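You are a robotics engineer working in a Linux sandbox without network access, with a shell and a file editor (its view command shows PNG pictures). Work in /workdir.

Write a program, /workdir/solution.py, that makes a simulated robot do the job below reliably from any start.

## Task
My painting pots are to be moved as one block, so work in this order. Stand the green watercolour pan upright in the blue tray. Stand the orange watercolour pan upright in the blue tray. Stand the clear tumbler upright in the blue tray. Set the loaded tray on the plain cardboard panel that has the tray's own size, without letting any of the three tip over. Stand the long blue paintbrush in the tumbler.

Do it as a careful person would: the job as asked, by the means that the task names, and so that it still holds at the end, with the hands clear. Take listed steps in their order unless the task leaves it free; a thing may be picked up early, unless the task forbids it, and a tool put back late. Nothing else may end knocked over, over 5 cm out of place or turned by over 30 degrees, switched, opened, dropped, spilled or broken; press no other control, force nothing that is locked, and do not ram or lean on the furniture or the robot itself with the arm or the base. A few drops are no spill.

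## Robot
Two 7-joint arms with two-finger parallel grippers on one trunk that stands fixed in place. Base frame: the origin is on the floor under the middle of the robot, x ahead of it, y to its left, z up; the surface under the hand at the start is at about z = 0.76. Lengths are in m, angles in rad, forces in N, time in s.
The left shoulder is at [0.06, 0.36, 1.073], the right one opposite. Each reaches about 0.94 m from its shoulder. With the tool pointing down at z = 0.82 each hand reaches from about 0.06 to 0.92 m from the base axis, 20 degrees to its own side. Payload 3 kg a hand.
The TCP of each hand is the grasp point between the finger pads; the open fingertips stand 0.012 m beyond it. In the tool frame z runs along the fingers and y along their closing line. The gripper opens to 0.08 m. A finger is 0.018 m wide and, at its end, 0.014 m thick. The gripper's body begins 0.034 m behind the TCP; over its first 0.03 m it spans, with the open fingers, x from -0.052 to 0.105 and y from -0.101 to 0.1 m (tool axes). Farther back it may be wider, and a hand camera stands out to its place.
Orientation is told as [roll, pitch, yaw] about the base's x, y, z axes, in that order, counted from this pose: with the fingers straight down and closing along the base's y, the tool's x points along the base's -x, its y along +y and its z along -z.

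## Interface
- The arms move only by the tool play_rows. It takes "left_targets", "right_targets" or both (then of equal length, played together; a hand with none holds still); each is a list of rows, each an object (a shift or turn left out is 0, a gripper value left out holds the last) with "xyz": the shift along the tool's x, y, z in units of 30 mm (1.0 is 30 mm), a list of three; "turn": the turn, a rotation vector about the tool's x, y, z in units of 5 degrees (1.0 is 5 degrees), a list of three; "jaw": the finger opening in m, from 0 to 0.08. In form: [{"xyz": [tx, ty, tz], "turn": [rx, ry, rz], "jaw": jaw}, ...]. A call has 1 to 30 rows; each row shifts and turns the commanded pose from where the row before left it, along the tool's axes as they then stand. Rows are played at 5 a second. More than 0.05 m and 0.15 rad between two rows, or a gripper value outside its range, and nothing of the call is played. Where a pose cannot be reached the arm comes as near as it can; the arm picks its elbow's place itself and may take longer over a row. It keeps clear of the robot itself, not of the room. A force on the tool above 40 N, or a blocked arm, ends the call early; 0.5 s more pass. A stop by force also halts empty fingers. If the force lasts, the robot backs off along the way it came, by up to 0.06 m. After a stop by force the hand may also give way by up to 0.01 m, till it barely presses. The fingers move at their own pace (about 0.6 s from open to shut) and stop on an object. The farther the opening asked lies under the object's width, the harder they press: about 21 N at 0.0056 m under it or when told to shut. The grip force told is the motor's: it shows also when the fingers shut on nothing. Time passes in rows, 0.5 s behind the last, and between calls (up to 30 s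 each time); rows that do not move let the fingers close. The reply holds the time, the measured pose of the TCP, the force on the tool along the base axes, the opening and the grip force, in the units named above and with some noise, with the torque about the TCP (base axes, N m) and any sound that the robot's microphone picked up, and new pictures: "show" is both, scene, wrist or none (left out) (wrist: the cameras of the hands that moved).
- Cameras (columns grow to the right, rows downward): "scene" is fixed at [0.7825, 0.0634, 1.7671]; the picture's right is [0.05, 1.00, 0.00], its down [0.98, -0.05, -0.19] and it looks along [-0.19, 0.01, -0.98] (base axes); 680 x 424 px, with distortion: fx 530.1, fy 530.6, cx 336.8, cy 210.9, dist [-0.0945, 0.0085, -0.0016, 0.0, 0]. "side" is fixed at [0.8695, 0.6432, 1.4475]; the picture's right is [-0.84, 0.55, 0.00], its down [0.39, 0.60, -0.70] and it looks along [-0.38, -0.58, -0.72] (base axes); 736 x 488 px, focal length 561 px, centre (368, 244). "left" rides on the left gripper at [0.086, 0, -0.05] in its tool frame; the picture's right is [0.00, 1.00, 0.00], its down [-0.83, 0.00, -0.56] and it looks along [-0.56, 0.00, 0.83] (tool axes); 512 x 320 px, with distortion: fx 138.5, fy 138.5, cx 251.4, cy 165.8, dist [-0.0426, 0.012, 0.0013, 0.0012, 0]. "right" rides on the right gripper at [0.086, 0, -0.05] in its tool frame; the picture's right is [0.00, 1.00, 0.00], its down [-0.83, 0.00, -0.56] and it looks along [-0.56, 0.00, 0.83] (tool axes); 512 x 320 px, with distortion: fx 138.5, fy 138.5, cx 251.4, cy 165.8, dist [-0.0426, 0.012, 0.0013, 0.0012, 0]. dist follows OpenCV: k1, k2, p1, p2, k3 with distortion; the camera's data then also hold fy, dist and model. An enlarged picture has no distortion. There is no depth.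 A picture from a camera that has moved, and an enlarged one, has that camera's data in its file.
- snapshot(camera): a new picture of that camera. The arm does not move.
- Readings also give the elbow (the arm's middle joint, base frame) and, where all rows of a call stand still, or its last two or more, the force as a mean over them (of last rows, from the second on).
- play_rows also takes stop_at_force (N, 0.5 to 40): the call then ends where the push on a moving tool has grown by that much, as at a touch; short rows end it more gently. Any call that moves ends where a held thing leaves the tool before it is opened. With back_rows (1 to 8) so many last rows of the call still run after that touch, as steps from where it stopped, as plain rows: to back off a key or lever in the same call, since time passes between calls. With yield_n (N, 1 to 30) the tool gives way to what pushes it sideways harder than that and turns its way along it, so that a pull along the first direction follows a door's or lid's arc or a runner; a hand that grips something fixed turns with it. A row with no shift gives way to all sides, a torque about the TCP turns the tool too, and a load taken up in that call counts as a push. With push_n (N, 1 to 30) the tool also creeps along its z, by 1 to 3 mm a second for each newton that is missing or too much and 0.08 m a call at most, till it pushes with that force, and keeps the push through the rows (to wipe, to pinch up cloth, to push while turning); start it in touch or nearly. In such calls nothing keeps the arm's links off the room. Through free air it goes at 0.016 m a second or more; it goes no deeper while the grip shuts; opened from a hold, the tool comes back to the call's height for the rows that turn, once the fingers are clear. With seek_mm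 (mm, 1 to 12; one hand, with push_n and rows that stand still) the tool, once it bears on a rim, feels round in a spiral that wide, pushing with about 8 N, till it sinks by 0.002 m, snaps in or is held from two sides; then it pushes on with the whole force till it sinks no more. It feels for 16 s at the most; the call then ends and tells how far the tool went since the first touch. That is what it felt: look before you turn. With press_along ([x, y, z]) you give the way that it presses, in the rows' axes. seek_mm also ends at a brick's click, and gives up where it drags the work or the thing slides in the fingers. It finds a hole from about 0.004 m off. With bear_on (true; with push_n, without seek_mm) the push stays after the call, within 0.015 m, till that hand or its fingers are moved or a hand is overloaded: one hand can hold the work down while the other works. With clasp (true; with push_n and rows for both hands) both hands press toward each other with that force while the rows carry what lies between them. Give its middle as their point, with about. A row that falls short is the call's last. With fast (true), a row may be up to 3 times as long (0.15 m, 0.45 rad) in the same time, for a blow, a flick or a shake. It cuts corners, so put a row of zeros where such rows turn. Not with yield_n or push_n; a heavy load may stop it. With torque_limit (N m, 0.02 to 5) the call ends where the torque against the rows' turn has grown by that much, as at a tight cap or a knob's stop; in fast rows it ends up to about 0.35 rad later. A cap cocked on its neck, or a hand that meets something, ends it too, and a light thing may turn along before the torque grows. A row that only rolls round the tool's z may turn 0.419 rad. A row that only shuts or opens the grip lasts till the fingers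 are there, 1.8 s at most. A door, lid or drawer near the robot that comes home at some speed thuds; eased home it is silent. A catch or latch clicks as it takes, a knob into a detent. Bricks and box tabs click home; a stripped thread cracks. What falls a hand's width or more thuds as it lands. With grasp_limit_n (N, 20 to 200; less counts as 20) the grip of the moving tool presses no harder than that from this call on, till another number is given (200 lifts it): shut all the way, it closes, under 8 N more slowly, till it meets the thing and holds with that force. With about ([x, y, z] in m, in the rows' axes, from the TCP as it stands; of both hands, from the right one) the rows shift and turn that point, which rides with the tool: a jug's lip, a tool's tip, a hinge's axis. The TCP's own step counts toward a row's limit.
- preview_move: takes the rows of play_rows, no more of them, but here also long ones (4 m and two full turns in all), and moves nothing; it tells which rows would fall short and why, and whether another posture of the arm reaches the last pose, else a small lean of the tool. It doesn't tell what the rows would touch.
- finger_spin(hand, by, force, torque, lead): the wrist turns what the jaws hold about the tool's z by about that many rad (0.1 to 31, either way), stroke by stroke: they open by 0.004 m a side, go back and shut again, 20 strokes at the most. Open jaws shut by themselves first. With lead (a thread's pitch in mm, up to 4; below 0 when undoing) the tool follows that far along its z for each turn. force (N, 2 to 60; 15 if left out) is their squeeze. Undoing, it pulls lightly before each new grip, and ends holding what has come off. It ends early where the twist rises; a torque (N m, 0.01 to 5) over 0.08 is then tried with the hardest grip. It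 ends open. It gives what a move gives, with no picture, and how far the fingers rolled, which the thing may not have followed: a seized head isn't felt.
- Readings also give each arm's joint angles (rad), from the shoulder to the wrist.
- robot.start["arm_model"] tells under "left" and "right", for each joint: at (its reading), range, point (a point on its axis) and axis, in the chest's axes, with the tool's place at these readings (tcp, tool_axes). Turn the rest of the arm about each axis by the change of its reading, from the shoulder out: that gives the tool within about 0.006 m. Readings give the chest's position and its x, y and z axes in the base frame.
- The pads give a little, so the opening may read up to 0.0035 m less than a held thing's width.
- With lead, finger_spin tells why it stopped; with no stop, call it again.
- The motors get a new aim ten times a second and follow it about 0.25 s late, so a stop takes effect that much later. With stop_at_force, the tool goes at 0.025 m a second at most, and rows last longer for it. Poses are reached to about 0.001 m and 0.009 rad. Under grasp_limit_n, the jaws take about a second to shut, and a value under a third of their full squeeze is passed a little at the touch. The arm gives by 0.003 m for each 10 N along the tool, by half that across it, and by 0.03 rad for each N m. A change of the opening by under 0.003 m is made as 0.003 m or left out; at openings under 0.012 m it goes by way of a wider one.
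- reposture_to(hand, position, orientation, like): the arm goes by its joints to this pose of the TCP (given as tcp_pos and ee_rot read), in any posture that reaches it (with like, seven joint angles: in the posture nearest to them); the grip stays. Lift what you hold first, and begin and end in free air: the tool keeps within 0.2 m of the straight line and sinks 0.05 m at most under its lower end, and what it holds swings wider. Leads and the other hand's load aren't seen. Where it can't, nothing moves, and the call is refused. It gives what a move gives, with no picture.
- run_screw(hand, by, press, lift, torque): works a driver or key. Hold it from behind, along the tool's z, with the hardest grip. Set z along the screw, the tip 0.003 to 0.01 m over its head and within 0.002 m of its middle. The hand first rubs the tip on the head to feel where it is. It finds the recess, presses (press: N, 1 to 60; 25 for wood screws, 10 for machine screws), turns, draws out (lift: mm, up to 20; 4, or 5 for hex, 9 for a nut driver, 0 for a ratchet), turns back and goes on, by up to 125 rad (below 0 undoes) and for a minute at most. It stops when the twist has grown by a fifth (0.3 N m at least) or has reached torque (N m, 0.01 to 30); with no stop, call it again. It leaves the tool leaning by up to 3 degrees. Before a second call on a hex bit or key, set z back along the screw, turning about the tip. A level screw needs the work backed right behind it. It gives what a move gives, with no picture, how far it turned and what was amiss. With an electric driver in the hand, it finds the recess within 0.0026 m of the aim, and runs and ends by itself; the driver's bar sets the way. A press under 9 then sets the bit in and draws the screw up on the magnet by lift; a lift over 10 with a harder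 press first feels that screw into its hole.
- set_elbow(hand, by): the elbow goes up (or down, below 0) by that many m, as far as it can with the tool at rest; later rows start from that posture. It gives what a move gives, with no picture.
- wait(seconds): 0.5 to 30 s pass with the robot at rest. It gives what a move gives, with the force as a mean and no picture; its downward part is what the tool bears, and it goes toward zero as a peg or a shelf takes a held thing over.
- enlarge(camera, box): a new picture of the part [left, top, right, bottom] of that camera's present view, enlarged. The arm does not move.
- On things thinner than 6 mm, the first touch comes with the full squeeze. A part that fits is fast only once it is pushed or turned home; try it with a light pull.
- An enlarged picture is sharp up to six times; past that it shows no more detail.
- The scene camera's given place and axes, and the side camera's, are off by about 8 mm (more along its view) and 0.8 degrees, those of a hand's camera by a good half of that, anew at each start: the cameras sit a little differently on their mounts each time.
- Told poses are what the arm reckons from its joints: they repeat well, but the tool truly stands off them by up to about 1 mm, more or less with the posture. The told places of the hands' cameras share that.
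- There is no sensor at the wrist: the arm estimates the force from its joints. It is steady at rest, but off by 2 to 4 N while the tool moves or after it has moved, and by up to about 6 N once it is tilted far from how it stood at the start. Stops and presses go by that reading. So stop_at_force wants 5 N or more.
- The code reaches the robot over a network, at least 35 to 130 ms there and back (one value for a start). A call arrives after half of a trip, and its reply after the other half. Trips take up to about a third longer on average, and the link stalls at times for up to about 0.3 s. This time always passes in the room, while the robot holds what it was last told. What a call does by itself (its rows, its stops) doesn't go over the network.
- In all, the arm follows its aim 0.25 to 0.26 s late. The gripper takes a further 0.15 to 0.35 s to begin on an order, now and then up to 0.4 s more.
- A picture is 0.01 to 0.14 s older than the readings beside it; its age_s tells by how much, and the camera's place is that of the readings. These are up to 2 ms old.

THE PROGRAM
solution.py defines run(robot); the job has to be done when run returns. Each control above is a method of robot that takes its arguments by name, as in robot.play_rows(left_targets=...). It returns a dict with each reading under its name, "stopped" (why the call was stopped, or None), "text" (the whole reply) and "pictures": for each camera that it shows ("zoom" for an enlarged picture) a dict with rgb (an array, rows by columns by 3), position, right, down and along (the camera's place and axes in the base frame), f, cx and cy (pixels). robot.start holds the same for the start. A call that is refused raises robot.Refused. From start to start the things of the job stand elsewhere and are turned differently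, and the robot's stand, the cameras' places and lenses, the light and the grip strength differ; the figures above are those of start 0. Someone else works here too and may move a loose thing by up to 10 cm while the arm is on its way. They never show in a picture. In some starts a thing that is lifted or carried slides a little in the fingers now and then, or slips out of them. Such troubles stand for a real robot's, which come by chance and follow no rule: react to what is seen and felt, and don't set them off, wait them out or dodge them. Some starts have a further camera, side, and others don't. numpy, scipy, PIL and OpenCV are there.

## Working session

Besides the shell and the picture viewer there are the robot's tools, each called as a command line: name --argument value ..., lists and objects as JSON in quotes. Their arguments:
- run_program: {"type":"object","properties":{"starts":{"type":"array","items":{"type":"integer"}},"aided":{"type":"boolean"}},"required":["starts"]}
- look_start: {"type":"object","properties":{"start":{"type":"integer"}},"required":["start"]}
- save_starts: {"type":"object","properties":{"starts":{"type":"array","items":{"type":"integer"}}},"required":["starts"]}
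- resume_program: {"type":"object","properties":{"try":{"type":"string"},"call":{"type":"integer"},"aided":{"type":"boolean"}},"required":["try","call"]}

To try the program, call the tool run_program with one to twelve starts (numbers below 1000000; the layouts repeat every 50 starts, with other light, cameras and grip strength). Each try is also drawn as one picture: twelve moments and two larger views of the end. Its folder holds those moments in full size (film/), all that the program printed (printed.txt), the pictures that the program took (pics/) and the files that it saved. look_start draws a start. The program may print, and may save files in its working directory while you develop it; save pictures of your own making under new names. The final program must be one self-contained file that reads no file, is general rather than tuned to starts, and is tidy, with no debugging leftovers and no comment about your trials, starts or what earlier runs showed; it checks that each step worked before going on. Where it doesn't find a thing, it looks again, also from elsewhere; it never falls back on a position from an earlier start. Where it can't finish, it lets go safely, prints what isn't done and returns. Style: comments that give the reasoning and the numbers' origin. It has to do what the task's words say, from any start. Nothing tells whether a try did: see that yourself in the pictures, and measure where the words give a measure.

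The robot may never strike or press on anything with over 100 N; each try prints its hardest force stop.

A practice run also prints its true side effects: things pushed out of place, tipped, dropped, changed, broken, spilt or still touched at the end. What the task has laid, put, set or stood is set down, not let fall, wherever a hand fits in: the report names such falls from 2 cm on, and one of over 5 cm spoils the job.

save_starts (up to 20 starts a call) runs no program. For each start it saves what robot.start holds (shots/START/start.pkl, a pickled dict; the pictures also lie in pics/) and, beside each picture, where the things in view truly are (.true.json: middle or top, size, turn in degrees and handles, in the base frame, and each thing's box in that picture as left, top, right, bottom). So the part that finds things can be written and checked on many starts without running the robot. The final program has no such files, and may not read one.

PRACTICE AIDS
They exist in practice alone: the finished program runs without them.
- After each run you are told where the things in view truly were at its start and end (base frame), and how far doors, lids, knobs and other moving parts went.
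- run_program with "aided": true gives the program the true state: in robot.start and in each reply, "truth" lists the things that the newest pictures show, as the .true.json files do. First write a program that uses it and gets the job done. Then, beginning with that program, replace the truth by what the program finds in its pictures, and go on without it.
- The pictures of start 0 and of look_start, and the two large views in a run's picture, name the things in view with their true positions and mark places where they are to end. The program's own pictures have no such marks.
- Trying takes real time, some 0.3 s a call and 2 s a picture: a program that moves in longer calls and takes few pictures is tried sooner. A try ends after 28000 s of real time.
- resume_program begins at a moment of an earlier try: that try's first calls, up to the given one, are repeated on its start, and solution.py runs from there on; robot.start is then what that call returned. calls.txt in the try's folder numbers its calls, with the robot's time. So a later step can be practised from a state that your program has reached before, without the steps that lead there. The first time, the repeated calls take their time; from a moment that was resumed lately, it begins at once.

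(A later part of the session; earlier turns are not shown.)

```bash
    """Three views of that hand's half of the table, turned so as to tell the mounting errors apart."""
    return [Grip([x, y * SIDE[hand], z], yaw * SIDE[hand])
            for x, y, z, yaw in ((0.6, 0.28, 0.97, 1.0), (0.66, 0.22, 0.93, -0.4), (0.6, 0.16, 0.97, -1.8))]


def around(pose, reach):
    return [(middle - reach, middle + reach) for middle in pose.pos[:2]]


def displacement(name, before, after):
    """How far the outline of a thing has moved."""
    period = SHAPES[name].period
    turn = wrap(after.yaw - before.yaw, period) if period else 0.0
    return np.linalg.norm(after.pos - before.pos) + abs(turn) * 0.08


class Watcher:
    """Keeps track of where the things are, and takes the empty hands about to look."""

    def __init__(self, robot):
        self.things = {}         # the pose of each thing whose place is known
        self.arms = Arms(robot)
        self.eyes = Eyes(self.arms, self.things)
        self.floor = grid(*WORK_AREA, TABLE_Z, 0.005)
        self.bare = None         # which cells of that grid were seen as bare table
        self.clutter = np.empty((0, 3))

    def travel(self, hand, goal, jaw=None):
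        """Brings an empty hand to a grip over the table, with the other hand out of the way."""
        self.park(*(other for other in HANDS if other != hand))
        self.fly(hand, goal, jaw)

    def park(self, *hands):
        for hand in hands:
            if self.arms.miss(hand, PARKED[hand]) > 0.03:
                self.fly(hand, PARKED[hand])

    def fly(self, hand, goal, jaw=None):
        height = max(TRAVEL_Z, cloud(self.things)[:, 2].max(initial=0) + 0.045)
        start = self.arms.grip(hand).backed_to(TRAVEL_Z)
        way = [start] + [grip.at_height(max(height, grip.pos[2])) for grip in (start, goal)] + [goal]
        self.arms.go(hand, way, jaw=jaw)

    def survey(self):
        views = list(self.eyes.first.values())
        for hand in HANDS:
            for grip in survey_grips(hand):
                self.travel(hand, grip)
                views.append(self.eyes.snapshot(hand))
        agreeing = calibrate(views, self.eyes.mounts)
        print("agreeing", agreeing)
        for name in THINGS:
            best = NO_FIT
            for view in views[::-1]:
                if best.share < 0.9:
                    best = max(best, detect(view, SHAPES[name], TABLE_Z), key=share_of)
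            if best.pose:
                self.things[name] = best.pose
        self.map_table(views)

    def map_table(self, views):
        """Table is bare where any view shows it so: the arms hide some of it from each."""
        def seen_through(points):
            clear = np.zeros(points.shape[:2], bool)
            for view in views:
                table, shown = view.sample(colour_map(view, "table"), points)
                clear |= shown & (table > 0.5) & (unit(view.pos - points)[..., 2] > 0.4)
            for name, pose in self.things.items():
                half = np.abs(SURFACES["tray" if name == "panel" else name][:, :2]).max(0)
                clear |= box_distance(pose.inverse()(points)[..., :2], half) < 0.006
            return cv2.morphologyEx(clear.astype(np.uint8), cv2.MORPH_OPEN, np.ones((3, 3), np.uint8))

        self.bare = seen_through(self.floor)
        top = cv2.fillConvexPoly(np.zeros_like(self.bare), cv2.convexHull(cv2.findNonZero(self.bare)), 1)
        # What no view sees through at 0.02 m up counts as 0.03 m high, like the sanding block.
        tall = cv2.erode(top, np.ones((9, 9), np.uint8)) > (self.bare | seen_through(self.floor + 0.02 * UP))
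        self.clutter = self.floor[tall] + 0.03 * UP

    def grounded(self, name, pose):
        """The thing upright at this place, on whatever lies there."""
        tray, panel = self.things.get("tray"), self.things.get("panel")
        z = TABLE_Z
        if name in POTS and tray and lies_in(tray, pose, radius_of(name)):
            z = tray.pos[2] + TRAY_FLOOR
        elif name != "panel" and panel and box_distance(panel.inverse()(pose.pos)[:2], TRAY_HALF) < 0:
            z += PANEL_HEIGHT
        return Pose.level([*pose.pos[:2], z], pose.yaw)

    def put(self, name, pose):
        self.things.update(after_move(self.things, name, pose))

    def note(self, name, pose):
        """Takes over a newly measured pose. If the tray has moved, what stands in it has gone along."""
        if name in self.things:
            period, yaw = SHAPES[name].period, self.things[name].yaw
            pose = Pose.level(pose.pos, yaw + (wrap(pose.yaw - yaw, period) if period else 0.0))
            if displacement(name, self.things[name], pose) > 0.002:
                self.put(name, pose)
        self.things[name] = pose

    def sight(self, camera, name, pose, reach):
        """The thing's pose, if an enlarged picture shows it within `reach` of the given one."""
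        shape = SHAPES[name]
        view = self.eyes.zoom_on(camera, name, pose, reach)
        if view is None:
            return None
        # Nearly the whole outline in its place is proof enough, even where glare has taken the colour.
        best = fit(view, shape, pose, FINE)
        if best.share < 0.85:
            if best.share < 0.5 or not best.firm or not shape.has_colour(view, best.pose):
                best = NO_FIT
            best = max(best, detect(view, shape, pose.pos[2], around(pose, reach)), key=share_of)
        return best.pose and fit(view, shape, self.grounded(name, best.pose), FINE[1:]).pose

    def look(self, camera, name, pose=None, ignoring=0.0):
        """Looks for a thing where it should be, then as far around as someone may have moved it.
        Notes its pose, unless that has changed by less than `ignoring`. Returns whether it was seen."""
        pose = pose or self.things[name]
        found = self.sight(camera, name, pose, NEAR)
        if found is None:
            found = self.sight(camera, name, pose, FAR)
            found = found and self.sight(camera, name, found, NEAR)
        if found and displacement(name, pose, found) >= ignoring:
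            self.note(name, found)
        return found is not None

    def confirm(self, camera, *names):
        """Measures things that have to be in this camera's sight; one that isn't is searched for later."""
        for name in names:
            if not self.look(camera, name):
                self.lose(name)

    def lose(self, name):
        self.last_seen[name] = self.things.pop(name)
        raise Trouble(f"the {name} isn't where it should be")

    def check_neighbours(self, hand, name, spot):
        """Makes sure of whatever could be in the hand's way at that spot, had it been moved by 0.1 m.
        Seen from the side their places are rough, so only a clear change counts."""
        others = [other for other in ("tray", "brush") + POTS
                  if other != name and other not in contents(self.things)
                  and np.linalg.norm(self.things[other].pos[:2] - spot[:2])
                  < (0.26 if other == "tumbler" else 0.14 + SHAPES[other].size)]
        view = self.eyes.snapshot(hand) if others else None
        for other in others:
            if fit(view, SHAPES[other], self.things[other], FINE).share < 0.6:
                self.look(hand, other, ignoring=0.012)

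    def inspect(self, name, pose):
        """Takes a hand's camera over a place and looks for the thing there; against glare and
        whatever hides it, a second time from another side."""
        tried = []
        for offset in (0.04, -0.01):
            views = [Grip([*pose.pos[:2], TRAVEL_Z + 0.04] + about_z(yaw) @ [offset, 0, 0], yaw, tilt)
                     for tilt in (0.0, -0.4) for yaw in np.radians(np.arange(0, 360, 30))
                     if all(abs(wrap(yaw - other)) > 1.5 for other in tried)]
            options = [(effort + 0.2 * abs(grip.yaw - self.arms.grip(hand).yaw) + 5 * abs(grip.tilt), hand, grip)
                       for hand in HANDS for view in views for effort, grip in windings(hand, view)]
            if options:
                _, hand, grip = min(options, key=lambda each: each[0])
                self.travel(hand, grip)
                if self.look(hand, name, pose):
                    return True
                tried.append(grip.yaw)
        return False

    def overviews(self):
        """Ever more pictures of the table: first the fixed cameras', in enlarged parts, then the hands'."""
        self.park(*HANDS)
        for camera, y in itertools.product(self.eyes.fixed, (-0.15, 0.15, -0.42, 0.42)):
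            view = self.eyes.zoom(camera, grid((0.42, 0.85), (y - 0.2, y + 0.21), TABLE_Z + 0.04, 0.05).reshape(-1, 3))
            if view:
                yield view
        for hand, y, x in itertools.product(HANDS, (0.07, 0.28, 0.49), (0.54, 0.7)):
            self.travel(hand, Grip([x, y * SIDE[hand], 0.95], 0.0))
            yield self.eyes.snapshot(hand)

    def search(self, name):
        """Looks where the thing was last, then all over the table."""
        if name in self.last_seen and self.inspect(name, self.last_seen.pop(name)):
            return
        for view in self.overviews():
            pose = detect(view, SHAPES[name], TABLE_Z).pose
            if pose and self.inspect(name, pose):
                return
        raise Trouble(f"the {name} is nowhere to be seen")


class Hold:
    """A thing in a hand. `pose` is its pose in the tool's frame, `origin` where it was taken."""

    def __init__(self, name, hand, pick, origin):
        self.name, self.hand, self.pick, self.origin = name, hand, pick, origin
        self.pose = pick.pose.inverse() @ origin
        self.looks = None    # how the hand's camera saw it at first; only changes from that count

    def grip_for(self, goal, yaw):
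        return Grip.nearest(goal @ self.pose.inverse(), yaw)


class Handler(Watcher):
    """Takes, carries and sets down one thing at a time."""

    def __init__(self, robot):
        super().__init__(robot)
        self.holding = None
        self.trying, self.failed = [], []    # grips that are being tried, and those that went wrong
        self.doubts = collections.Counter()  # how often a held thing couldn't be made out

    def choose(self, name, ways):
        """The best of the transfers that isn't like one that went wrong."""
        def cost(way):
            return way.cost + 3 * sum(np.linalg.norm(grip.pos - bad.pos) < 0.015 and abs(grip.yaw - bad.yaw) < 0.4
                                      for bad in self.failed for grip in (way.pick, way.place))

        if not ways:
            raise Trouble(f"no hand can move the {name} from where it is")
        return min(ways, key=cost)

    def take(self, name, goals):
        """Picks a way to bring a thing to one of `goals()`, grasps it and lifts it. Returns that way."""
        for _ in range(5):
            planned = dict(self.things)
            way = self.choose(name, transfers(name, self.things, goals()))
            hand, self.trying = way.hand, [way.pick]
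            self.travel(hand, way.pick.backed_to(TRAVEL_Z + 0.02 * (name == "tumbler")), opening_for(name, self.things))
            self.confirm(hand, name)
            self.check_neighbours(hand, name, way.pick.pos)
            if any(displacement(each, planned[each], self.things[each]) > MOVED for each in planned):
                continue
            pick = Grip.nearest(self.things[name] @ planned[name].inverse() @ way.pick.pose, way.pick.yaw)
            lifted = [grip.shifted(0.04 * UP) for grip in (pick, way.place)]
            if not self.arms.can_follow(hand, [pick, *(Grip.toward(*lifted, k / 5) for k in range(6)), way.place]):
                self.failed += [way.pick, way.place]
                continue
            # The fingertips halt above the thing for a last look, as it may be moved till the end.
            top = self.things[name](SURFACES[name])[:, 2].max()
            self.arms.go(hand, [pick.backed_to(top + 0.03)], STEADY, touch=TOUCH_N, within=0.001)
            seen = self.sight(hand, name, self.things[name], NEAR)
            if seen is None or displacement(name, self.things[name], seen) > MOVED:
                self.failed += [way.pick] * (seen is None)
                continue
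            self.arms.go(hand, [pick], GENTLE, touch=TOUCH_N, within=0.0015)
            self.holding = Hold(name, hand, pick, self.things[name])
            self.arms.set_jaw(hand, 0.0)
            if not self.in_fingers():
                raise Trouble(f"the fingers missed the {name}")
            self.check_hold()
            self.follow([pick.shifted(carry_lift(name) * UP)], GENTLE)
            return way
        raise Trouble(f"the {name} doesn't stay in one place")

    def in_fingers(self):
        least, most = jaws(self.holding.name)[2]
        return least < self.arms.gap(self.holding.hand) < most

    def follow_hand(self):
        self.put(self.holding.name, self.arms.tool(self.holding.hand) @ self.holding.pose)

    def slipped(self, how):
        self.trying = []    # that's no fault of the grip
        raise Trouble(f"the {self.holding.name} has {how}")

    def check_hold(self):
        """Makes sure that the thing still is in the fingers. Returns whether it has slid a little,
        which is noted; a thing that has slid far has to be set down and taken anew."""
        self.follow_hand()
        if not self.in_fingers():
            self.slipped("left the fingers")
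        return self.check_brush() if self.holding.name == "brush" else self.check_outline()

    def check_outline(self):
        hold, tool = self.holding, self.arms.tool(self.holding.hand)
        shape = SHAPES[hold.name]
        view = self.eyes.zoom_on(hold.hand, hold.name, self.things[hold.name], 0.015) or self.eyes.snapshot(hold.hand)
        pivoting = [0, 0, 0, *tool.axes[:, 1]]
        if hold.looks is None:
            first = fit(view, shape, self.things[hold.name], (0.004, 0.002, 0.002), [*np.eye(6)[:3], pivoting], tool.pos)
            hold.looks = first._replace(pose=tool.inverse() @ first.pose)
            return False

        def refit(sink, turn, reaches):
            """Between flat pads a thing can only sink and turn about the closing line."""
            guess = (tool @ Pose([0, 0, 0], about_y(turn)) @ hold.looks.pose).shifted(-sink * UP)
            return fit(view, shape, guess, reaches, [np.eye(6)[2], pivoting], tool.pos)

        best = refit(0, 0, FINE[1:])
        if best.share < 0.85 * hold.looks.share:
            best = max([best] + [refit(sink, turn, FINE) for sink in (0, 0.006, 0.012) for turn in (-0.15, 0, 0.15)],
                       key=share_of)
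        if best.share < 0.5 * hold.looks.share or hold.looks.share < 0.5:
            # If it keeps being out of sight while the fingers feel it, the light is to blame.
            self.doubts[hold.name] += 1
            if self.doubts[hold.name] <= 2 and hold.looks.share >= 0.5:
                self.slipped("slid out of sight")
            return False
        slide = tool.inverse() @ best.pose @ hold.looks.pose.inverse()
        sunk, turned = np.linalg.norm(slide.pos), slide.tilt
        # With nothing sliding, the fit wanders by up to 3 mm and 2 degrees.
        if sunk < 0.004 and turned < 0.06:
            return False
        hold.pose, hold.looks = slide @ hold.pose, hold.looks._replace(pose=slide @ hold.looks.pose)
        self.follow_hand()
        if sunk > 0.007 or turned > 0.2:
            self.slipped("slid far")
        return True

    def check_brush(self):
        """Sliding down and dipping its tail both move the ferrule's border toward the fingers."""
        hold, shape = self.holding, SHAPES["brush"]
        if hold.pose.axes[0, 0] < 0:
            return False    # with its tail toward the camera it is only being turned on the table
        brush = self.things["brush"]
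        view = self.eyes.zoom(hold.hand, brush(shape.on_axis(shape.ferrule + np.array([-0.03, 0.03]))))
        offset, sharpness = shape.border(view, brush)
        if hold.looks is None:
            # It still lies on the table, so this tells where along it the fingers are.
            hold.looks = sharpness > shape.contrast and abs(offset) < 0.01
            if hold.looks:
                hold.pose = hold.pose @ Pose.level([offset, 0, 0], 0)
        elif hold.looks and abs(offset) > 0.003:
            self.slipped("slid")
        return False

    def follow(self, way, pace):
        """Carries the held thing through these grips. Returns whether it has slid a little."""
        try:
            self.arms.go(self.holding.hand, way, pace, within=0.001)
        finally:
            slid = self.check_hold()
        return slid

    def way_to(self, end):
        hold = self.holding
        start = self.arms.grip(hold.hand)
        if hold.name != "brush":
            start = Grip(start.pos, start.yaw, end.tilt)    # sets it level again if it has slid
        return carrying_way(hold.name, self.things, self.clutter, hold.pose, start, end)

    def carry(self, goal, yaw):
        """Brings the held thing over its goal. The loaded tray goes slowly, and is checked on the way."""
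        tray = self.holding.name == "tray"
        for _ in range(16):
            end = self.holding.grip_for(goal, yaw)
            self.trying = [end]
            way = self.way_to(end)
            part = way[:14] if tray and len(way) > 18 else way
            if not self.follow(part, GENTLE if tray else STEADY) and len(part) == len(way):
                return
        self.slipped("kept sliding")

    def set_down(self, goal, yaw):
        """Lowers the held thing till it touches or is there, lets go and backs off."""
        name, hand = self.holding.name, self.holding.hand
        place = self.holding.grip_for(goal, yaw)
        self.arms.go(hand, [place.at_height(self.arms.tool(hand).pos[2])], GENTLE, within=0.001)
        if not self.arms.move(hand, [place.shifted(0.008 * UP)], GENTLE, touch=TOUCH_N):
            self.arms.move(hand, [place], CREEPING, touch=TOUCH_N)
        self.follow_hand()
        if not self.in_fingers():
            self.slipped("left the fingers")
        if self.arms.tool(hand).pos[2] > place.pos[2] + 0.007:
            raise Trouble(f"the {name} met something on its way down")
        self.release()

    def release(self):
        name, hand = self.holding.name, self.holding.hand
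        self.put(name, self.grounded(name, self.things[name]))
        self.arms.set_jaw(hand, opening_for(name, self.things))
        self.holding, self.trying = None, []
        self.arms.go(hand, [self.arms.grip(hand).backed_to(TRAVEL_Z + 0.03)], STEADY)

    def put_back(self):
        """Sets the held thing down by touch where it was taken; the tray right here if there's room."""
        hold, arms = self.holding, self.arms
        here = self.grounded(hold.name, self.things[hold.name])
        others = np.vstack([cloud(self.things, with_load(hold.name, self.things)), self.clutter])
        if hold.name == "tray" and box_distance(here.inverse()(others)[:, :2], TRAY_HALF).min() > 0.005:
            end = hold.grip_for(here, arms.grip(hold.hand).yaw)
        else:
            end = hold.grip_for(hold.origin, hold.pick.yaw)
        if displacement(hold.name, here, end.pose @ hold.pose) > 0.01:
            # It may hang lower than it was seen to.
            arms.move(hold.hand, [grip.shifted(0.012 * UP) for grip in self.way_to(end)], GENTLE)
        if self.in_fingers():
            arms.move(hold.hand, [end], GENTLE, touch=TOUCH_N)
        self.follow_hand()

    def recover(self):
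        """After a trouble: lets go safely of what is held, which then has to be looked for."""
        self.failed += self.trying
        self.trying = []
        if self.holding:
            name = self.holding.name
            if self.in_fingers():
                self.put_back()
            self.release()
            for each in with_load(name, self.things):
                self.last_seen[each] = self.things.pop(each)


class Job(Handler):
    def load(self):
        """Stands the next pot in the tray, in the place that the best plan for all of them gives it.
        Pots that have come to stand in the way of the others are placed anew."""
        inside = contents(self.things)
        for count in range(min(len(inside), len(POTS) - 1), -1, -1):
            for staying in itertools.combinations(inside, count):
                slots = loading_plan(self.things, staying)[1]
                if slots:
                    pot = next(pot for pot in POTS if pot not in staying)
                    return self.stand_pot(pot, slots[pot])
        return self.relocate("tray", lambda things: loading_plan(things, inside)[0] < np.inf)

    def stand_pot(self, pot, slot):
        way = self.take(pot, lambda: [slot_pose(self.things["tray"], slot)])
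        goal = self.carry_to_target(way, "tray")
        self.set_down(goal, way.place.yaw)
        self.confirm(way.hand, "tray", pot)

    def carry_to_target(self, way, target, offset=np.zeros(3)):
        """Carries the held thing over its goal, or that far off, and measures the thing that it is to
        stand in from there. Returns the goal as it then is."""
        goal = way.goal
        for _ in range(4):
            before = self.things[target]
            self.carry(goal.shifted(offset), way.place.yaw)
            self.confirm(way.hand, target)
            goal = self.things[target] @ before.inverse() @ goal
            if displacement(target, before, self.things[target]) < MOVED:
                return goal
        raise Trouble(f"the {target} doesn't stay in one place")

    def move_tray(self):
        if not self.inspect("panel", self.things["panel"]):
            self.lose("panel")
        if not transfers("tray", self.things, panel_goals(self.things["panel"])):
            return self.load()
        way = self.take("tray", lambda: panel_goals(self.things["panel"]))
        self.carry(way.goal, way.place.yaw)
        self.set_down(way.goal, way.place.yaw)
        self.confirm(way.hand, "tray", *POTS)
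        # The tray covers the panel, so this finds it only if it has been moved meanwhile.
        self.look(way.hand, "panel", ignoring=ON_PANEL)

    def stand_brush(self):
        def ways(things):
            return transfers("brush", things, brush_goals(things["tumbler"]))

        if not ways(self.things):
            return self.relocate("brush", ways)
        way = self.take("brush", lambda: brush_goals(self.things["tumbler"]))
        hand, (short, over, inside) = way.hand, brush_approach(way.goal)
        place = self.holding.grip_for(self.carry_to_target(way, "tumbler", short), way.place.yaw)
        self.follow([place.shifted(over)], STEADY)
        stopped = self.arms.move(hand, [place.shifted(inside), place], GENTLE, touch=TOUCH_N)
        self.follow_hand()
        if stopped and self.arms.miss(hand, place) > 0.012:
            self.arms.move(hand, [place.shifted(inside), place.shifted(over)], GENTLE)
            self.follow_hand()
            raise Trouble("the brush met something on its way into the tumbler")
        self.arms.set_jaw(hand, 0.04)
        self.holding, self.trying = None, []
        self.arms.go(hand, [place.backed(0.08)], STEADY)
        self.confirm_standing(hand, place.yaw + np.pi)
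        self.confirm(hand, "tray", "tumbler")

    def confirm_standing(self, camera, direction):
        """Looks for the ferrule's border where it is if the brush leans in the tumbler, about that way."""
        shape = SHAPES["brush"]
        poses = [standing_brush(self.things["tumbler"], direction + turn, *BRUSH_AT_REST)
                 for turn in np.radians(np.arange(-90, 91, 2))]
        view = self.eyes.zoom(camera, np.vstack([pose(shape.on_axis([0.0, 0.08])) for pose in poses]))
        seen = [(sharpness, pose) for pose in poses for offset, sharpness in [shape.border(view, pose)]
                if sharpness > shape.contrast and abs(offset) < 0.012]
        if not seen:
            self.put("brush", self.grounded("brush", self.things["brush"]))
            self.lose("brush")
        self.put("brush", max(seen, key=lambda each: each[0])[1])

    def relocate(self, name, helps):
        """Sets a thing on a free spot of the table from which the job can go on."""
        for goal in free_spots(name, self.things, self.floor, self.bare)[:80]:
            if transfers(name, self.things, [goal]) and helps(after_move(self.things, name, goal)):
                way = self.take(name, lambda: [goal])
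                self.carry(way.goal, way.place.yaw)
                self.set_down(way.goal, way.place.yaw)
                return self.confirm(way.hand, *with_load(name, self.things))
        raise Trouble(f"there's no spot for the {name} from which the job can go on")

    def open_steps(self):
        """The steps that aren't done, in their order, each as (what it is, how to do it)."""
        things = self.things
        steps = [(f"finding the {name}", functools.partial(self.search, name))
                 for name in ("panel", "tray") + POTS + ("brush",) if name not in things]
        steps += [(f"standing the {pot} in the tray", self.load) for pot in POTS if pot not in contents(things)]
        if not {"tray", "panel"} <= things.keys() or displacement(
                "tray", panel_goals(things["panel"])[0], things["tray"]) > ON_PANEL:
            steps.append(("setting the tray on the panel", self.move_tray))
        if "brush" not in things or things["brush"].tilt < 0.5:
            steps.append(("standing the brush in the tumbler", self.stand_brush))
        return steps

    def attempt(self, action):
        try:
            action()
            return True
        except Trouble as trouble:
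            print("Trouble:", trouble)
            return False

    def run(self):
        self.attempt(self.survey)
        tries = collections.Counter()
        while steps := self.open_steps():
            step, action = steps[0]
            tries[step] += 1
            if tries[step] > MOST_TRIES:
                break
            print("Now", step)
            if not self.attempt(action):
                self.attempt(self.recover)
                if step.startswith("finding"):
                    tries[step] += 3
        self.attempt(lambda: self.park(*HANDS))
        print("Not done: " + ", ".join(step for step, _ in steps) if steps else "Done.")


def run(robot):
    Job(robot).run()
E
python3 - <<'E'
p='/workdir/src/50_job.py'; s=open(p).read()
s=s.replace("        self.arms = Arms(robot)\n        self.eyes","        self.last_seen = {}      # and the last pose of each that has to be looked for\n        self.arms = Arms(robot)\n        self.eyes")
s=s.replace("ON_PANEL = 0.008 ","MOST_TRIES = 8                         # at any one step\nON_PANEL = 0.008 ")
open(p,'w').write(s)
p='/workdir/src/20_vision.py'; s=open(p).read()
s=s.replace("NO_FIT = Fit(None, 0.0, False)\n",'NO_FIT = Fit(None, 0.0, False)\nshare_of = operator.attrgetter("share")\n')
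open(p,'w').write(s)
p='/workdir/src/00_head.py'; s=open(p).read()
s=s.replace("import itertools\n","import itertools\nimport operator\n")
open(p,'w').write(s)

p='/workdir/dev/hook.py'; s=open(p).read()
a=s.index("_wrap('watch_tray'"); b=s.index("def tpose")
s=s[:a]+'''_wrap('take',lambda j,r,n,*a:f"{n} {r.hand} cost {r.cost:.1f} yaw {r.pick.yaw:.2f},{r.pick.tilt:.2f}->{r.place.yaw:.2f},{r.place.tilt:.2f} gap {j.arms.gap(r.hand)}")
_wrap('follow',lambda j,r,*a,**k:f"slid={r} at {np.round(j.arms.tool(j.holding.hand).pos,3)} gap {j.arms.gap(j.holding.hand)}")
_wrap('release',lambda j,r,*a,**k:'')
_wrap('relocate',lambda j,r,n,*a,**k:n)
_wrap('confirm_standing',lambda j,r,*a,**k:np.round(j.things['brush'].pos,3))
_ch=Job.check_hold
def check_hold(self):
    r=_ch(self)
    spy=self.arms.robot; n=self.holding.name; t=spy.truth.get(n)
    if r: print('Trouble (small slide noted)',n)
    if t and spy.truth_n==spy.n:
        mid={'tumbler':0.0425,'tray':0.015,'brush':0.005}.get(n,0.009)
        d=self.things[n](mid*UP)-t['centre']; dt=abs(np.degrees(self.things[n].tilt)-t['tilt'])
        if np.linalg.norm(d)>0.004 or dt>4.5: print(f"      [{spy.n}] UNSEEN SLIDE {n} {np.round(-d*1000,1)} tilt {dt:.0f}")
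    return r
Job.check_hold=check_hold
_sight=Job.sight
'''+s[b:]
s=s.replace("        if CHEAT: return Pose.level([*t.pos[:2],self.ground(name,t)],t.yaw)\n","").replace("; CHEAT=True","")
s=s.replace("s.sights=[]\n","s.sights=[]; s.truth_n=-1\n").replace("                if h and h.name==n:\n","                if h and h.name==n:\n                    s.truth_n=s.n\n")
s=s.replace("if r is None and np.abs(t.pos-pose.pos)[:2].max()<reach:","if r is None and np.abs(t.pos-pose.pos)[:2].max()<reach and not(name=='panel' and 'tray' in self.things and np.linalg.norm(self.things['tray'].pos-t.pos)<0.01):")
s=s.replace("('Trouble','Traceback','END','Not done','Done')","('Trouble','Traceback','END','Not done','Done','UNSEEN','WRONG')")
open(p,'w').write(s)
E
python3 dev/t7.py | cut -c1-200; dev/build.sh dev
```

```text
0.0 {'green pan': [-46.5, -4.0], 'orange pan': [-6.4, 21.5], 'tumbler': [37.5, -12.5]} [-0.0075  1.     -1.    ]
0.0 {'green pan': [-6.4, 21.5], 'orange pan': [-46.5, -4.0], 'tumbler': [37.5, -12.5]} [-0.0075  1.     -1.    ]
3.8 {'green pan': [-7.2, -21.3], 'orange pan': [-28.7, 21.3], 'tumbler': [37.3, 12.3]} [-0.0455  1.     -1.    ]
3.8 {'green pan': [-28.7, 21.3], 'orange pan': [-7.2, -21.3], 'tumbler': [37.3, 12.3]} [-0.0455  1.     -1.    ]
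0.29538583755493164
0 9.4 [[-46, -4], [-6, 21], [37, -12]] 4.4 tray right 4.5 yaw 3.0->0.8 | brush left 1.1 -1.7,0.0->-3.4,1.13 0.6
1 8.1 [[46, 4], [6, -21], [-37, 12]] 4.7 tray left 5.5 yaw 0.3->1.6 | brush right 0.0 1.8,0.0->1.8,1.13 0.6
2 6.0 [[-46, -4], [-6, 21], [37, -12]] 3.1 tray left 3.8 yaw 1.5->0.9 | brush right 0.0 2.0,0.0->1.8,1.13 0.7
3 6.4 [[-46, 4], [-6, -21], [37, 12]] 1.4 tray right 4.6 yaw 3.5->1.8 | brush right 0.0 1.6,0.0->1.6,1.13 0.6
4 5.3 [[-46, 4], [-6, -21], [37, 12]] 2.5 tray right 3.8 yaw -0.5->-1.2 | brush right 0.6 1.6,0.0->1.6,1.13 0.6
5 9.4 [[-6, -21], [-46, 4], [37, 12]] 2.0 tray right 4.4 yaw 3.1->0.4 | brush right 0.0 1.9,0.0->1.8,1.13 0.4
6 6.5 [[-46, 4], [-6, -21], [37, 12]] 1.6 tray right 4.1 yaw -1.2->1.2 | brush right 0.0 1.2,0.0->1.3,1.13 0.6
7 8.9 [[-46, 4], [-6, -21], [37, 12]] 2.3 tray right 5.2 yaw 3.4->0.1 | brush right 1.1 2.0,0.0->2.1,1.13 0.9
8 5.6 [[46, 4], [6, -21], [-37, 12]] 1.7 tray right 4.0 yaw 1.3->-0.5 | brush right 0.6 1.6,0.0->1.6,1.13 0.6
9 9.0 [[-46, 4], [-6, -21], [37, 12]] 1.6 tray right 4.5 yaw -1.0->-1.5 | brush left 2.0 -2.1,0.0->-3.1,1.13 0.5
10 4.8 [[46, -4], [6, 21], [-37, -12]] 2.5 tray right 3.7 yaw -1.4->-1.2 | brush right 0.3 3.4,0.0->2.4,1.13 0.6
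11 8.1 [[46, -4], [6, 21], [-37, -12]] 1.3 tray right 4.9 yaw 3.3->0.5 | brush right 0.2 3.3,0.0->2.6,1.13 0.6
12 5.6 [[-46, 4], [-6, -21], [37, 12]] 1.0 tray right 4.4 yaw 3.2->0.8 | brush NONE 0.6
13 7.5 [[7, -21], [29, 21], [-37, 12]] 2.3 tray right 4.6 yaw 3.1->1.7 | brush right 0.7 1.4,0.0->1.3,1.13 0.5
14 5.4 [[-46, 4], [-6, -21], [37, 12]] 1.9 tray left 3.9 yaw -1.0->-2.3 | brush left 1.8 -1.6,0.0->-2.6,1.13 0.6
15 5.8 [[-46, 4], [-6, -21], [37, 12]] 1.8 tray right 4.1 yaw 3.1->2.1 | brush right 0.9 -1.3,0.0->-1.3,1.13 0.4
16 5.2 [[-6, -21], [-46, 4], [37, 12]] 1.2 tray right 3.8 yaw -1.2->-1.7 | brush NONE 0.7
17 6.0 [[-46, 4], [-6, -21], [37, 12]] 1.9 tray right 4.9 yaw -1.6->0.1 | brush right 0.5 1.2,0.0->1.0,1.13 0.7
18 5.0 [[46, -4], [6, 21], [-37, -12]] 3.0 tray right 3.7 yaw -1.3->-1.0 | brush NONE 0.8
19 8.5 [[46, -4], [6, 21], [-37, -12]] 2.9 tray right 4.3 yaw -1.5->-0.3 | brush right 1.6 -1.3,0.0->-1.3,1.13 0.6
20 7.6 [[46, 4], [6, -21], [-37, 12]] 2.5 tray left 4.4 yaw -1.7->-3.6 | brush left 1.0 -2.1,0.0->-3.4,1.13 0.6
21 9.1 [[6, -21], [46, 4], [-37, 12]] 1.8 tray right 4.6 yaw 3.0->0.3 | brush right 1.2 -1.4,0.0->-1.3,1.13 0.4
22 5.0 [[46, -4], [6, 21], [-37, -12]] 1.7 tray right 3.8 yaw -0.1->0.6 | brush right 0.0 1.6,0.0->1.6,1.13 0.6
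23 5.7 [[46, -4], [6, 21], [-37, -12]] 2.0 tray right 3.7 yaw 1.4->1.5 | brush right 1.3 1.7,0.0->1.6,1.13 0.6
24 5.5 [[46, -4], [6, 21], [-37, -12]] 1.2 tray right 3.7 yaw -1.0->-1.0 | brush left 1.9 -1.6,0.0->-3.4,1.13 0.4
25 7.1 [[46, -4], [6, 21], [-37, -12]] 1.5 tray right 5.1 yaw 3.3->-0.0 | brush right 0.9 1.8,0.0->1.8,1.13 0.6
26 5.9 [[-6, -21], [-46, 4], [37, 12]] 1.8 tray right 5.1 yaw 3.2->2.0 | brush right 0.7 1.2,0.0->1.3,1.13 0.7
27 inf None 0.1  0.0
28 7.5 [[7, 21], [29, -21], [-37, -12]] 1.9 tray left 6.1 yaw -1.6->-3.9 | brush NONE 0.6
29 6.5 [[46, 4], [6, -21], [-37, 12]] 2.2 tray left 4.0 yaw -1.5->-3.3 | brush right 1.0 1.7,0.0->1.8,1.13 0.6
 1816 11076 91882 solution.py
```

```bash
cd /workdir && ls && wc -l src/* dev/hook.py && cat src/00_head.py src/05_geometry.py src/10_camera.py
```

```text
dev
pics
runs
shots
solution.py
src
start0
   43 src/00_head.py
   59 src/05_geometry.py
  163 src/10_camera.py
  321 src/20_vision.py
  461 src/30_model.py
  128 src/40_robot.py
  544 src/50_job.py
   97 dev/hook.py
 1816 total
"""Loads two watercolour pans and a tumbler into the tray, sets the tray on its panel and stands
the paintbrush in the tumbler.

The program first finds its cameras' mounting errors from the table's grain. It then repeats one
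cycle: work out from what it has seen which step is the first one not done, plan that step against
a model of the arms' reach and the hands' shape, look closely, act, and look again. A thing that
was moved or has slipped is therefore handled like any other: it is found anew and the step redone.
"""
import collections
import functools
import itertools
import operator

import cv2
import numpy as np
from scipy.optimize import least_squares, minimize
from scipy.spatial import cKDTree
from scipy.spatial.transform import Rotation

# Lengths are in m, angles in rad and forces in N.
HANDS = ("left", "right")
TABLE_Z = 0.76
TRAVEL_Z = 0.90                              # of the TCP: the fingertips pass 35 mm over the tumbler
WORK_AREA = ((0.36, 0.92), (-0.70, 0.70))    # x and y of the table as far as the arms reach
PIXEL_OFFSET = -0.5                          # cx and cy count from a pixel's corner, OpenCV from its middle

# The things' measured sizes.
PAN_RADIUS, PAN_HEIGHT = 0.022, 0.018
TUMBLER_RADIUS, TUMBLER_FOOT_RADIUS, TUMBLER_HEIGHT, TUMBLER_FLOOR = 0.0325, 0.030, 0.085, 0.012
TRAY_HALF, TRAY_HEIGHT, TRAY_FLOOR, TRAY_WALL = (0.075, 0.05), 0.03, 0.004, 0.003
PANEL_HEIGHT = 0.003                         # its length and width are the tray's
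BRUSH_HALF, BRUSH_RADIUS = 0.1125, 0.005

PANS = ("green pan", "orange pan")
POTS = PANS + ("tumbler",)                   # in the order of loading
THINGS = POTS + ("tray", "panel", "brush")
UP = np.array([0.0, 0.0, 1.0])


class Trouble(Exception):
    """A step didn't go as planned. The job lets go safely, looks again and plans anew."""


# ----------------------------------------------------------------------------------------------
# Geometry
# ----------------------------------------------------------------------------------------------

class Pose:
    """A place and the axes (as columns) of a frame."""

    def __init__(self, pos, axes):
        self.pos = np.array(pos, float)
        self.axes = np.array(axes, float)

    @classmethod
    def level(cls, pos, yaw):
        return cls(pos, about_z(yaw))

    def __call__(self, points):
        return self.pos + np.asarray(points, float) @ self.axes.T

    def __matmul__(self, other):
        return Pose(self(other.pos), self.axes @ other.axes)

    def inverse(self):
        return Pose(-self.pos @ self.axes, self.axes.T)

    def shifted(self, by):
        return Pose(self.pos + by, self.axes)

    @property
    def yaw(self):
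        return np.arctan2(self.axes[1, 0], self.axes[0, 0])

    @property
    def tilt(self):
        return np.arccos(np.clip(self.axes[2, 2], -1, 1))


def about_z(angle):
    c, s = np.cos(angle), np.sin(angle)
    return np.array([[c, -s, 0], [s, c, 0], [0, 0, 1]])


def about_y(angle):
    c, s = np.cos(angle), np.sin(angle)
    return np.array([[c, 0, s], [0, 1, 0], [-s, 0, c]])


def unit(vectors):
    return vectors / np.maximum(np.linalg.norm(vectors, axis=-1, keepdims=True), 1e-12)


def wrap(angle, period=2 * np.pi):
    return (angle + period / 2) % period - period / 2


def box_distance(points, half, corner=0.0):
    """Signed distance of points from a centred box (in 2 or 3 dimensions) with rounded corners."""
    beyond = np.abs(points) - (np.asarray(half) - corner)
    return np.linalg.norm(np.maximum(beyond, 0), axis=-1) + np.minimum(beyond.max(-1), 0) - corner

# ----------------------------------------------------------------------------------------------
# Cameras
# ----------------------------------------------------------------------------------------------

class View:
    """One picture with its camera. `mount` is that camera's mounting error (shift in m, then turn
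    in rad, both in the camera's own axes); it is shared by all pictures of the camera. `solids` has
    the pose and the boxes of whatever may stand in the line of sight, by name."""

    def __init__(self, picture, camera, mount, solids):
        self.camera, self.solids = camera, solids
        self.rgb = np.asarray(picture["rgb"], np.float32)
        self.focal = np.array([picture["f"], picture.get("fy", picture["f"])], float)
        self.centre = np.array([picture["cx"], picture["cy"]], float) + PIXEL_OFFSET
        self.dist = np.array(picture["dist"] if picture.get("dist") is not None else [0.0] * 5, float)
        self.told_pos = np.array(picture["position"], float)
        self.told_axes = np.array([picture["right"], picture["down"], picture["along"]], float)
        self.set_mount(mount)
        self.maps = {}

    def set_mount(self, mount):
        self.pos = self.told_pos + mount[:3] @ self.told_axes
        self.axes = Rotation.from_rotvec(mount[3:]).as_matrix() @ self.told_axes

    def project(self, points):
        """Pixels of base-frame points; far outside the picture for points the camera can't show."""
        local = (np.asarray(points, float) - self.pos) @ self.axes.T
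        depth = np.maximum(local[..., 2], 1e-4)
        x, y = local[..., 0] / depth, local[..., 1] / depth
        r2 = x * x + y * y
        # Beyond the picture's corners the distortion polynomial folds back into the picture.
        corner = np.maximum(np.abs(self.centre), np.abs(self.rgb.shape[1::-1] - self.centre))
        outside = (r2 > 1.5 * np.sum((corner / self.focal) ** 2)) | (local[..., 2] < 1e-3)
        k1, k2, p1, p2, k3 = self.dist
        gain = 1 + r2 * (k1 + r2 * (k2 + r2 * k3))
        bent = np.stack([x * gain + 2 * p1 * x * y + p2 * (r2 + 2 * x * x),
                         y * gain + 2 * p2 * x * y + p1 * (r2 + 2 * y * y)], -1)
        return np.where(outside[..., None], -1e4, self.centre + self.focal * bent)

    def inside(self, pixels, margin=1):
        height, width = self.rgb.shape[:2]
        u, v = pixels[..., 0], pixels[..., 1]
        return (u >= margin) & (u < width - 1 - margin) & (v >= margin) & (v < height - 1 - margin)

    def sample(self, image, points):
        """Values of an image of this view at base-frame points, and which of them it shows."""
        pixels = self.project(points).astype(np.float32)
        flat = pixels.reshape(-1, pixels.shape[-2], 2)
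        values = cv2.remap(image, flat[..., 0], flat[..., 1], cv2.INTER_LINEAR,
                           borderMode=cv2.BORDER_REPLICATE)
        return values.reshape(pixels.shape[:-1] + image.shape[2:]), self.inside(pixels)

    def hides(self, points, ignoring):
        """Which points lie behind a solid, other than the one of that name."""
        hidden = np.zeros(points.shape[:-1], bool)
        for name, (pose, boxes) in self.solids.items():
            eye = pose.inverse()(self.pos)
            rays = pose.inverse()(points) - eye + 1e-12
            for centre, half in boxes if name != ignoring else ():
                first, second = (centre - half - eye) / rays, (centre + half - eye) / rays
                enter, leave = np.minimum(first, second).max(-1), np.maximum(first, second).min(-1)
                hidden |= (0 < enter) & (enter < np.minimum(leave, 1))
        return hidden

    def footprint(self, points):
        """Metres per pixel at these points, across the line of sight."""
        return np.linalg.norm(np.asarray(points) - self.pos, axis=-1) / self.focal[0]


def grid(x_range, y_range, z, step):
    """Points of a level plane; axis 0 runs along x and axis 1 along y."""
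    x, y = np.meshgrid(np.arange(*x_range, step), np.arange(*y_range, step), indexing="ij")
    return np.stack([x, y, np.full_like(x, z)], -1)


def grain_map(view, points):
    """The table's grain, seen from straight above, and where the view shows bare table.
    Only bare table is used: whatever lies on it is higher and would bring parallax."""
    rgb, shown = view.sample(view.rgb, points)
    rays = points - view.pos
    shown &= -rays[..., 2] > 0.5 * np.linalg.norm(rays, axis=-1)
    bare = shown & (view.sample(colour_map(view, "table"), points)[0] > 0.5)
    bare = cv2.erode(bare.astype(np.uint8), np.ones((5, 5), np.uint8)).astype(np.float32)
    light = np.log(rgb.sum(-1) + 20) * bare

    def mean(sigma):
        return cv2.GaussianBlur(light, (0, 0), sigma) / (cv2.GaussianBlur(bare, (0, 0), sigma) + 1e-3)

    # The band pass drops the sensor's noise and the arms' soft shadows.
    return (mean(1.0) - mean(5.0)) * bare, bare


def match_grain(first, second, reach):
    """Grid cells of patches in the first grain map, and of the same patches in the second."""
    (grain_a, bare_a), (grain_b, bare_b) = first, second
    half, edge = 16, 16 + reach
    cover = cv2.blur(bare_a * bare_b, (2 * half + 1, 2 * half + 1))
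    found = []
    for i in range(edge, cover.shape[0] - edge, half):
        for j in range(edge, cover.shape[1] - edge, half):
            if cover[i, j] < 0.8:
                continue
            match = cv2.matchTemplate(grain_b[i - edge:i + edge + 1, j - edge:j + edge + 1],
                                      grain_a[i - half:i + half + 1, j - half:j + half + 1],
                                      cv2.TM_CCOEFF_NORMED)
            a, b = np.unravel_index(match.argmax(), match.shape)
            if match[a, b] > 0.55 and 0 < a < 2 * reach and 0 < b < 2 * reach:
                found.append([i, j, i + a - reach + peak_offset(match[a - 1:a + 2, b]),
                              j + b - reach + peak_offset(match[a, b - 1:b + 2])])
    return np.reshape(found, (-1, 2, 2))


def peak_offset(three):
    """Where the parabola through three neighbouring values has its top."""
    return 0.5 * (three[0] - three[2]) / min(three[0] - 2 * three[1] + three[2], -1e-9)


def calibrate(views, mounts):
    """Finds the cameras' mounting errors: with the right ones, the same bit of grain lands on the
    same spot of the table in every view. The hands' known poses fix the scale and the place.
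    Returns how many patches agree to 1.5 mm for each camera."""
    step = 0.0015
    points = grid(*WORK_AREA, TABLE_Z, step)
    cameras = sorted({view.camera for view in views})
    # The stated errors: 8 mm and 0.8 degrees for fixed cameras, a good half for a hand's.
    spread = np.concatenate([np.repeat([0.008, 0.014], 3) * (0.6 if camera in HANDS else 1.0)
                             for camera in cameras])
    errors = np.concatenate([mounts[camera] for camera in cameras])

    def use(values):
        for view in views:
            view.set_mount(values.reshape(-1, 6)[cameras.index(view.camera)])

    def on_table(view, directions):
        rays = directions @ view.axes
        return view.pos[:2] + rays[:, :2] * (TABLE_Z - view.pos[2]) / rays[:, 2:]

    def gaps(pairs):
        return [on_table(a, to_a) - on_table(b, to_b) for a, to_a, b, to_b in pairs]

    def residuals(values, pairs):
        use(values)
        return np.concatenate([gap.ravel() / 0.001 for gap in gaps(pairs)] + [values / spread])

    pairs = []
    for reach, tolerance in ((28, 3.0), (10, 1.0), (4, 0.6)):
        maps = [grain_map(view, points) for view in views]
        pairs = []
        for (a, map_a), (b, map_b) in itertools.combinations(zip(views, maps), 2):
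            if a.camera in HANDS or b.camera in HANDS:
                cells = match_grain(map_a, map_b, reach)
                spots = points[0, 0] + step * np.pad(cells, ((0, 0), (0, 0), (0, 1)))
                pairs.append((a, (spots[:, 0] - a.pos) @ a.axes.T, b, (spots[:, 1] - b.pos) @ b.axes.T))
        errors = least_squares(residuals, errors, args=(pairs,), x_scale=spread, loss="cauchy",
                               f_scale=tolerance, max_nfev=25).x
        use(errors)
    agreeing = dict.fromkeys(cameras, 0)
    for (a, _, b, _), gap in zip(pairs, gaps(pairs)):
        for camera in {a.camera, b.camera}:
            agreeing[camera] += int(np.sum(np.linalg.norm(gap, axis=1) < 0.0015))
    mounts.update(zip(cameras, errors.reshape(-1, 6)))
    return agreeing
```

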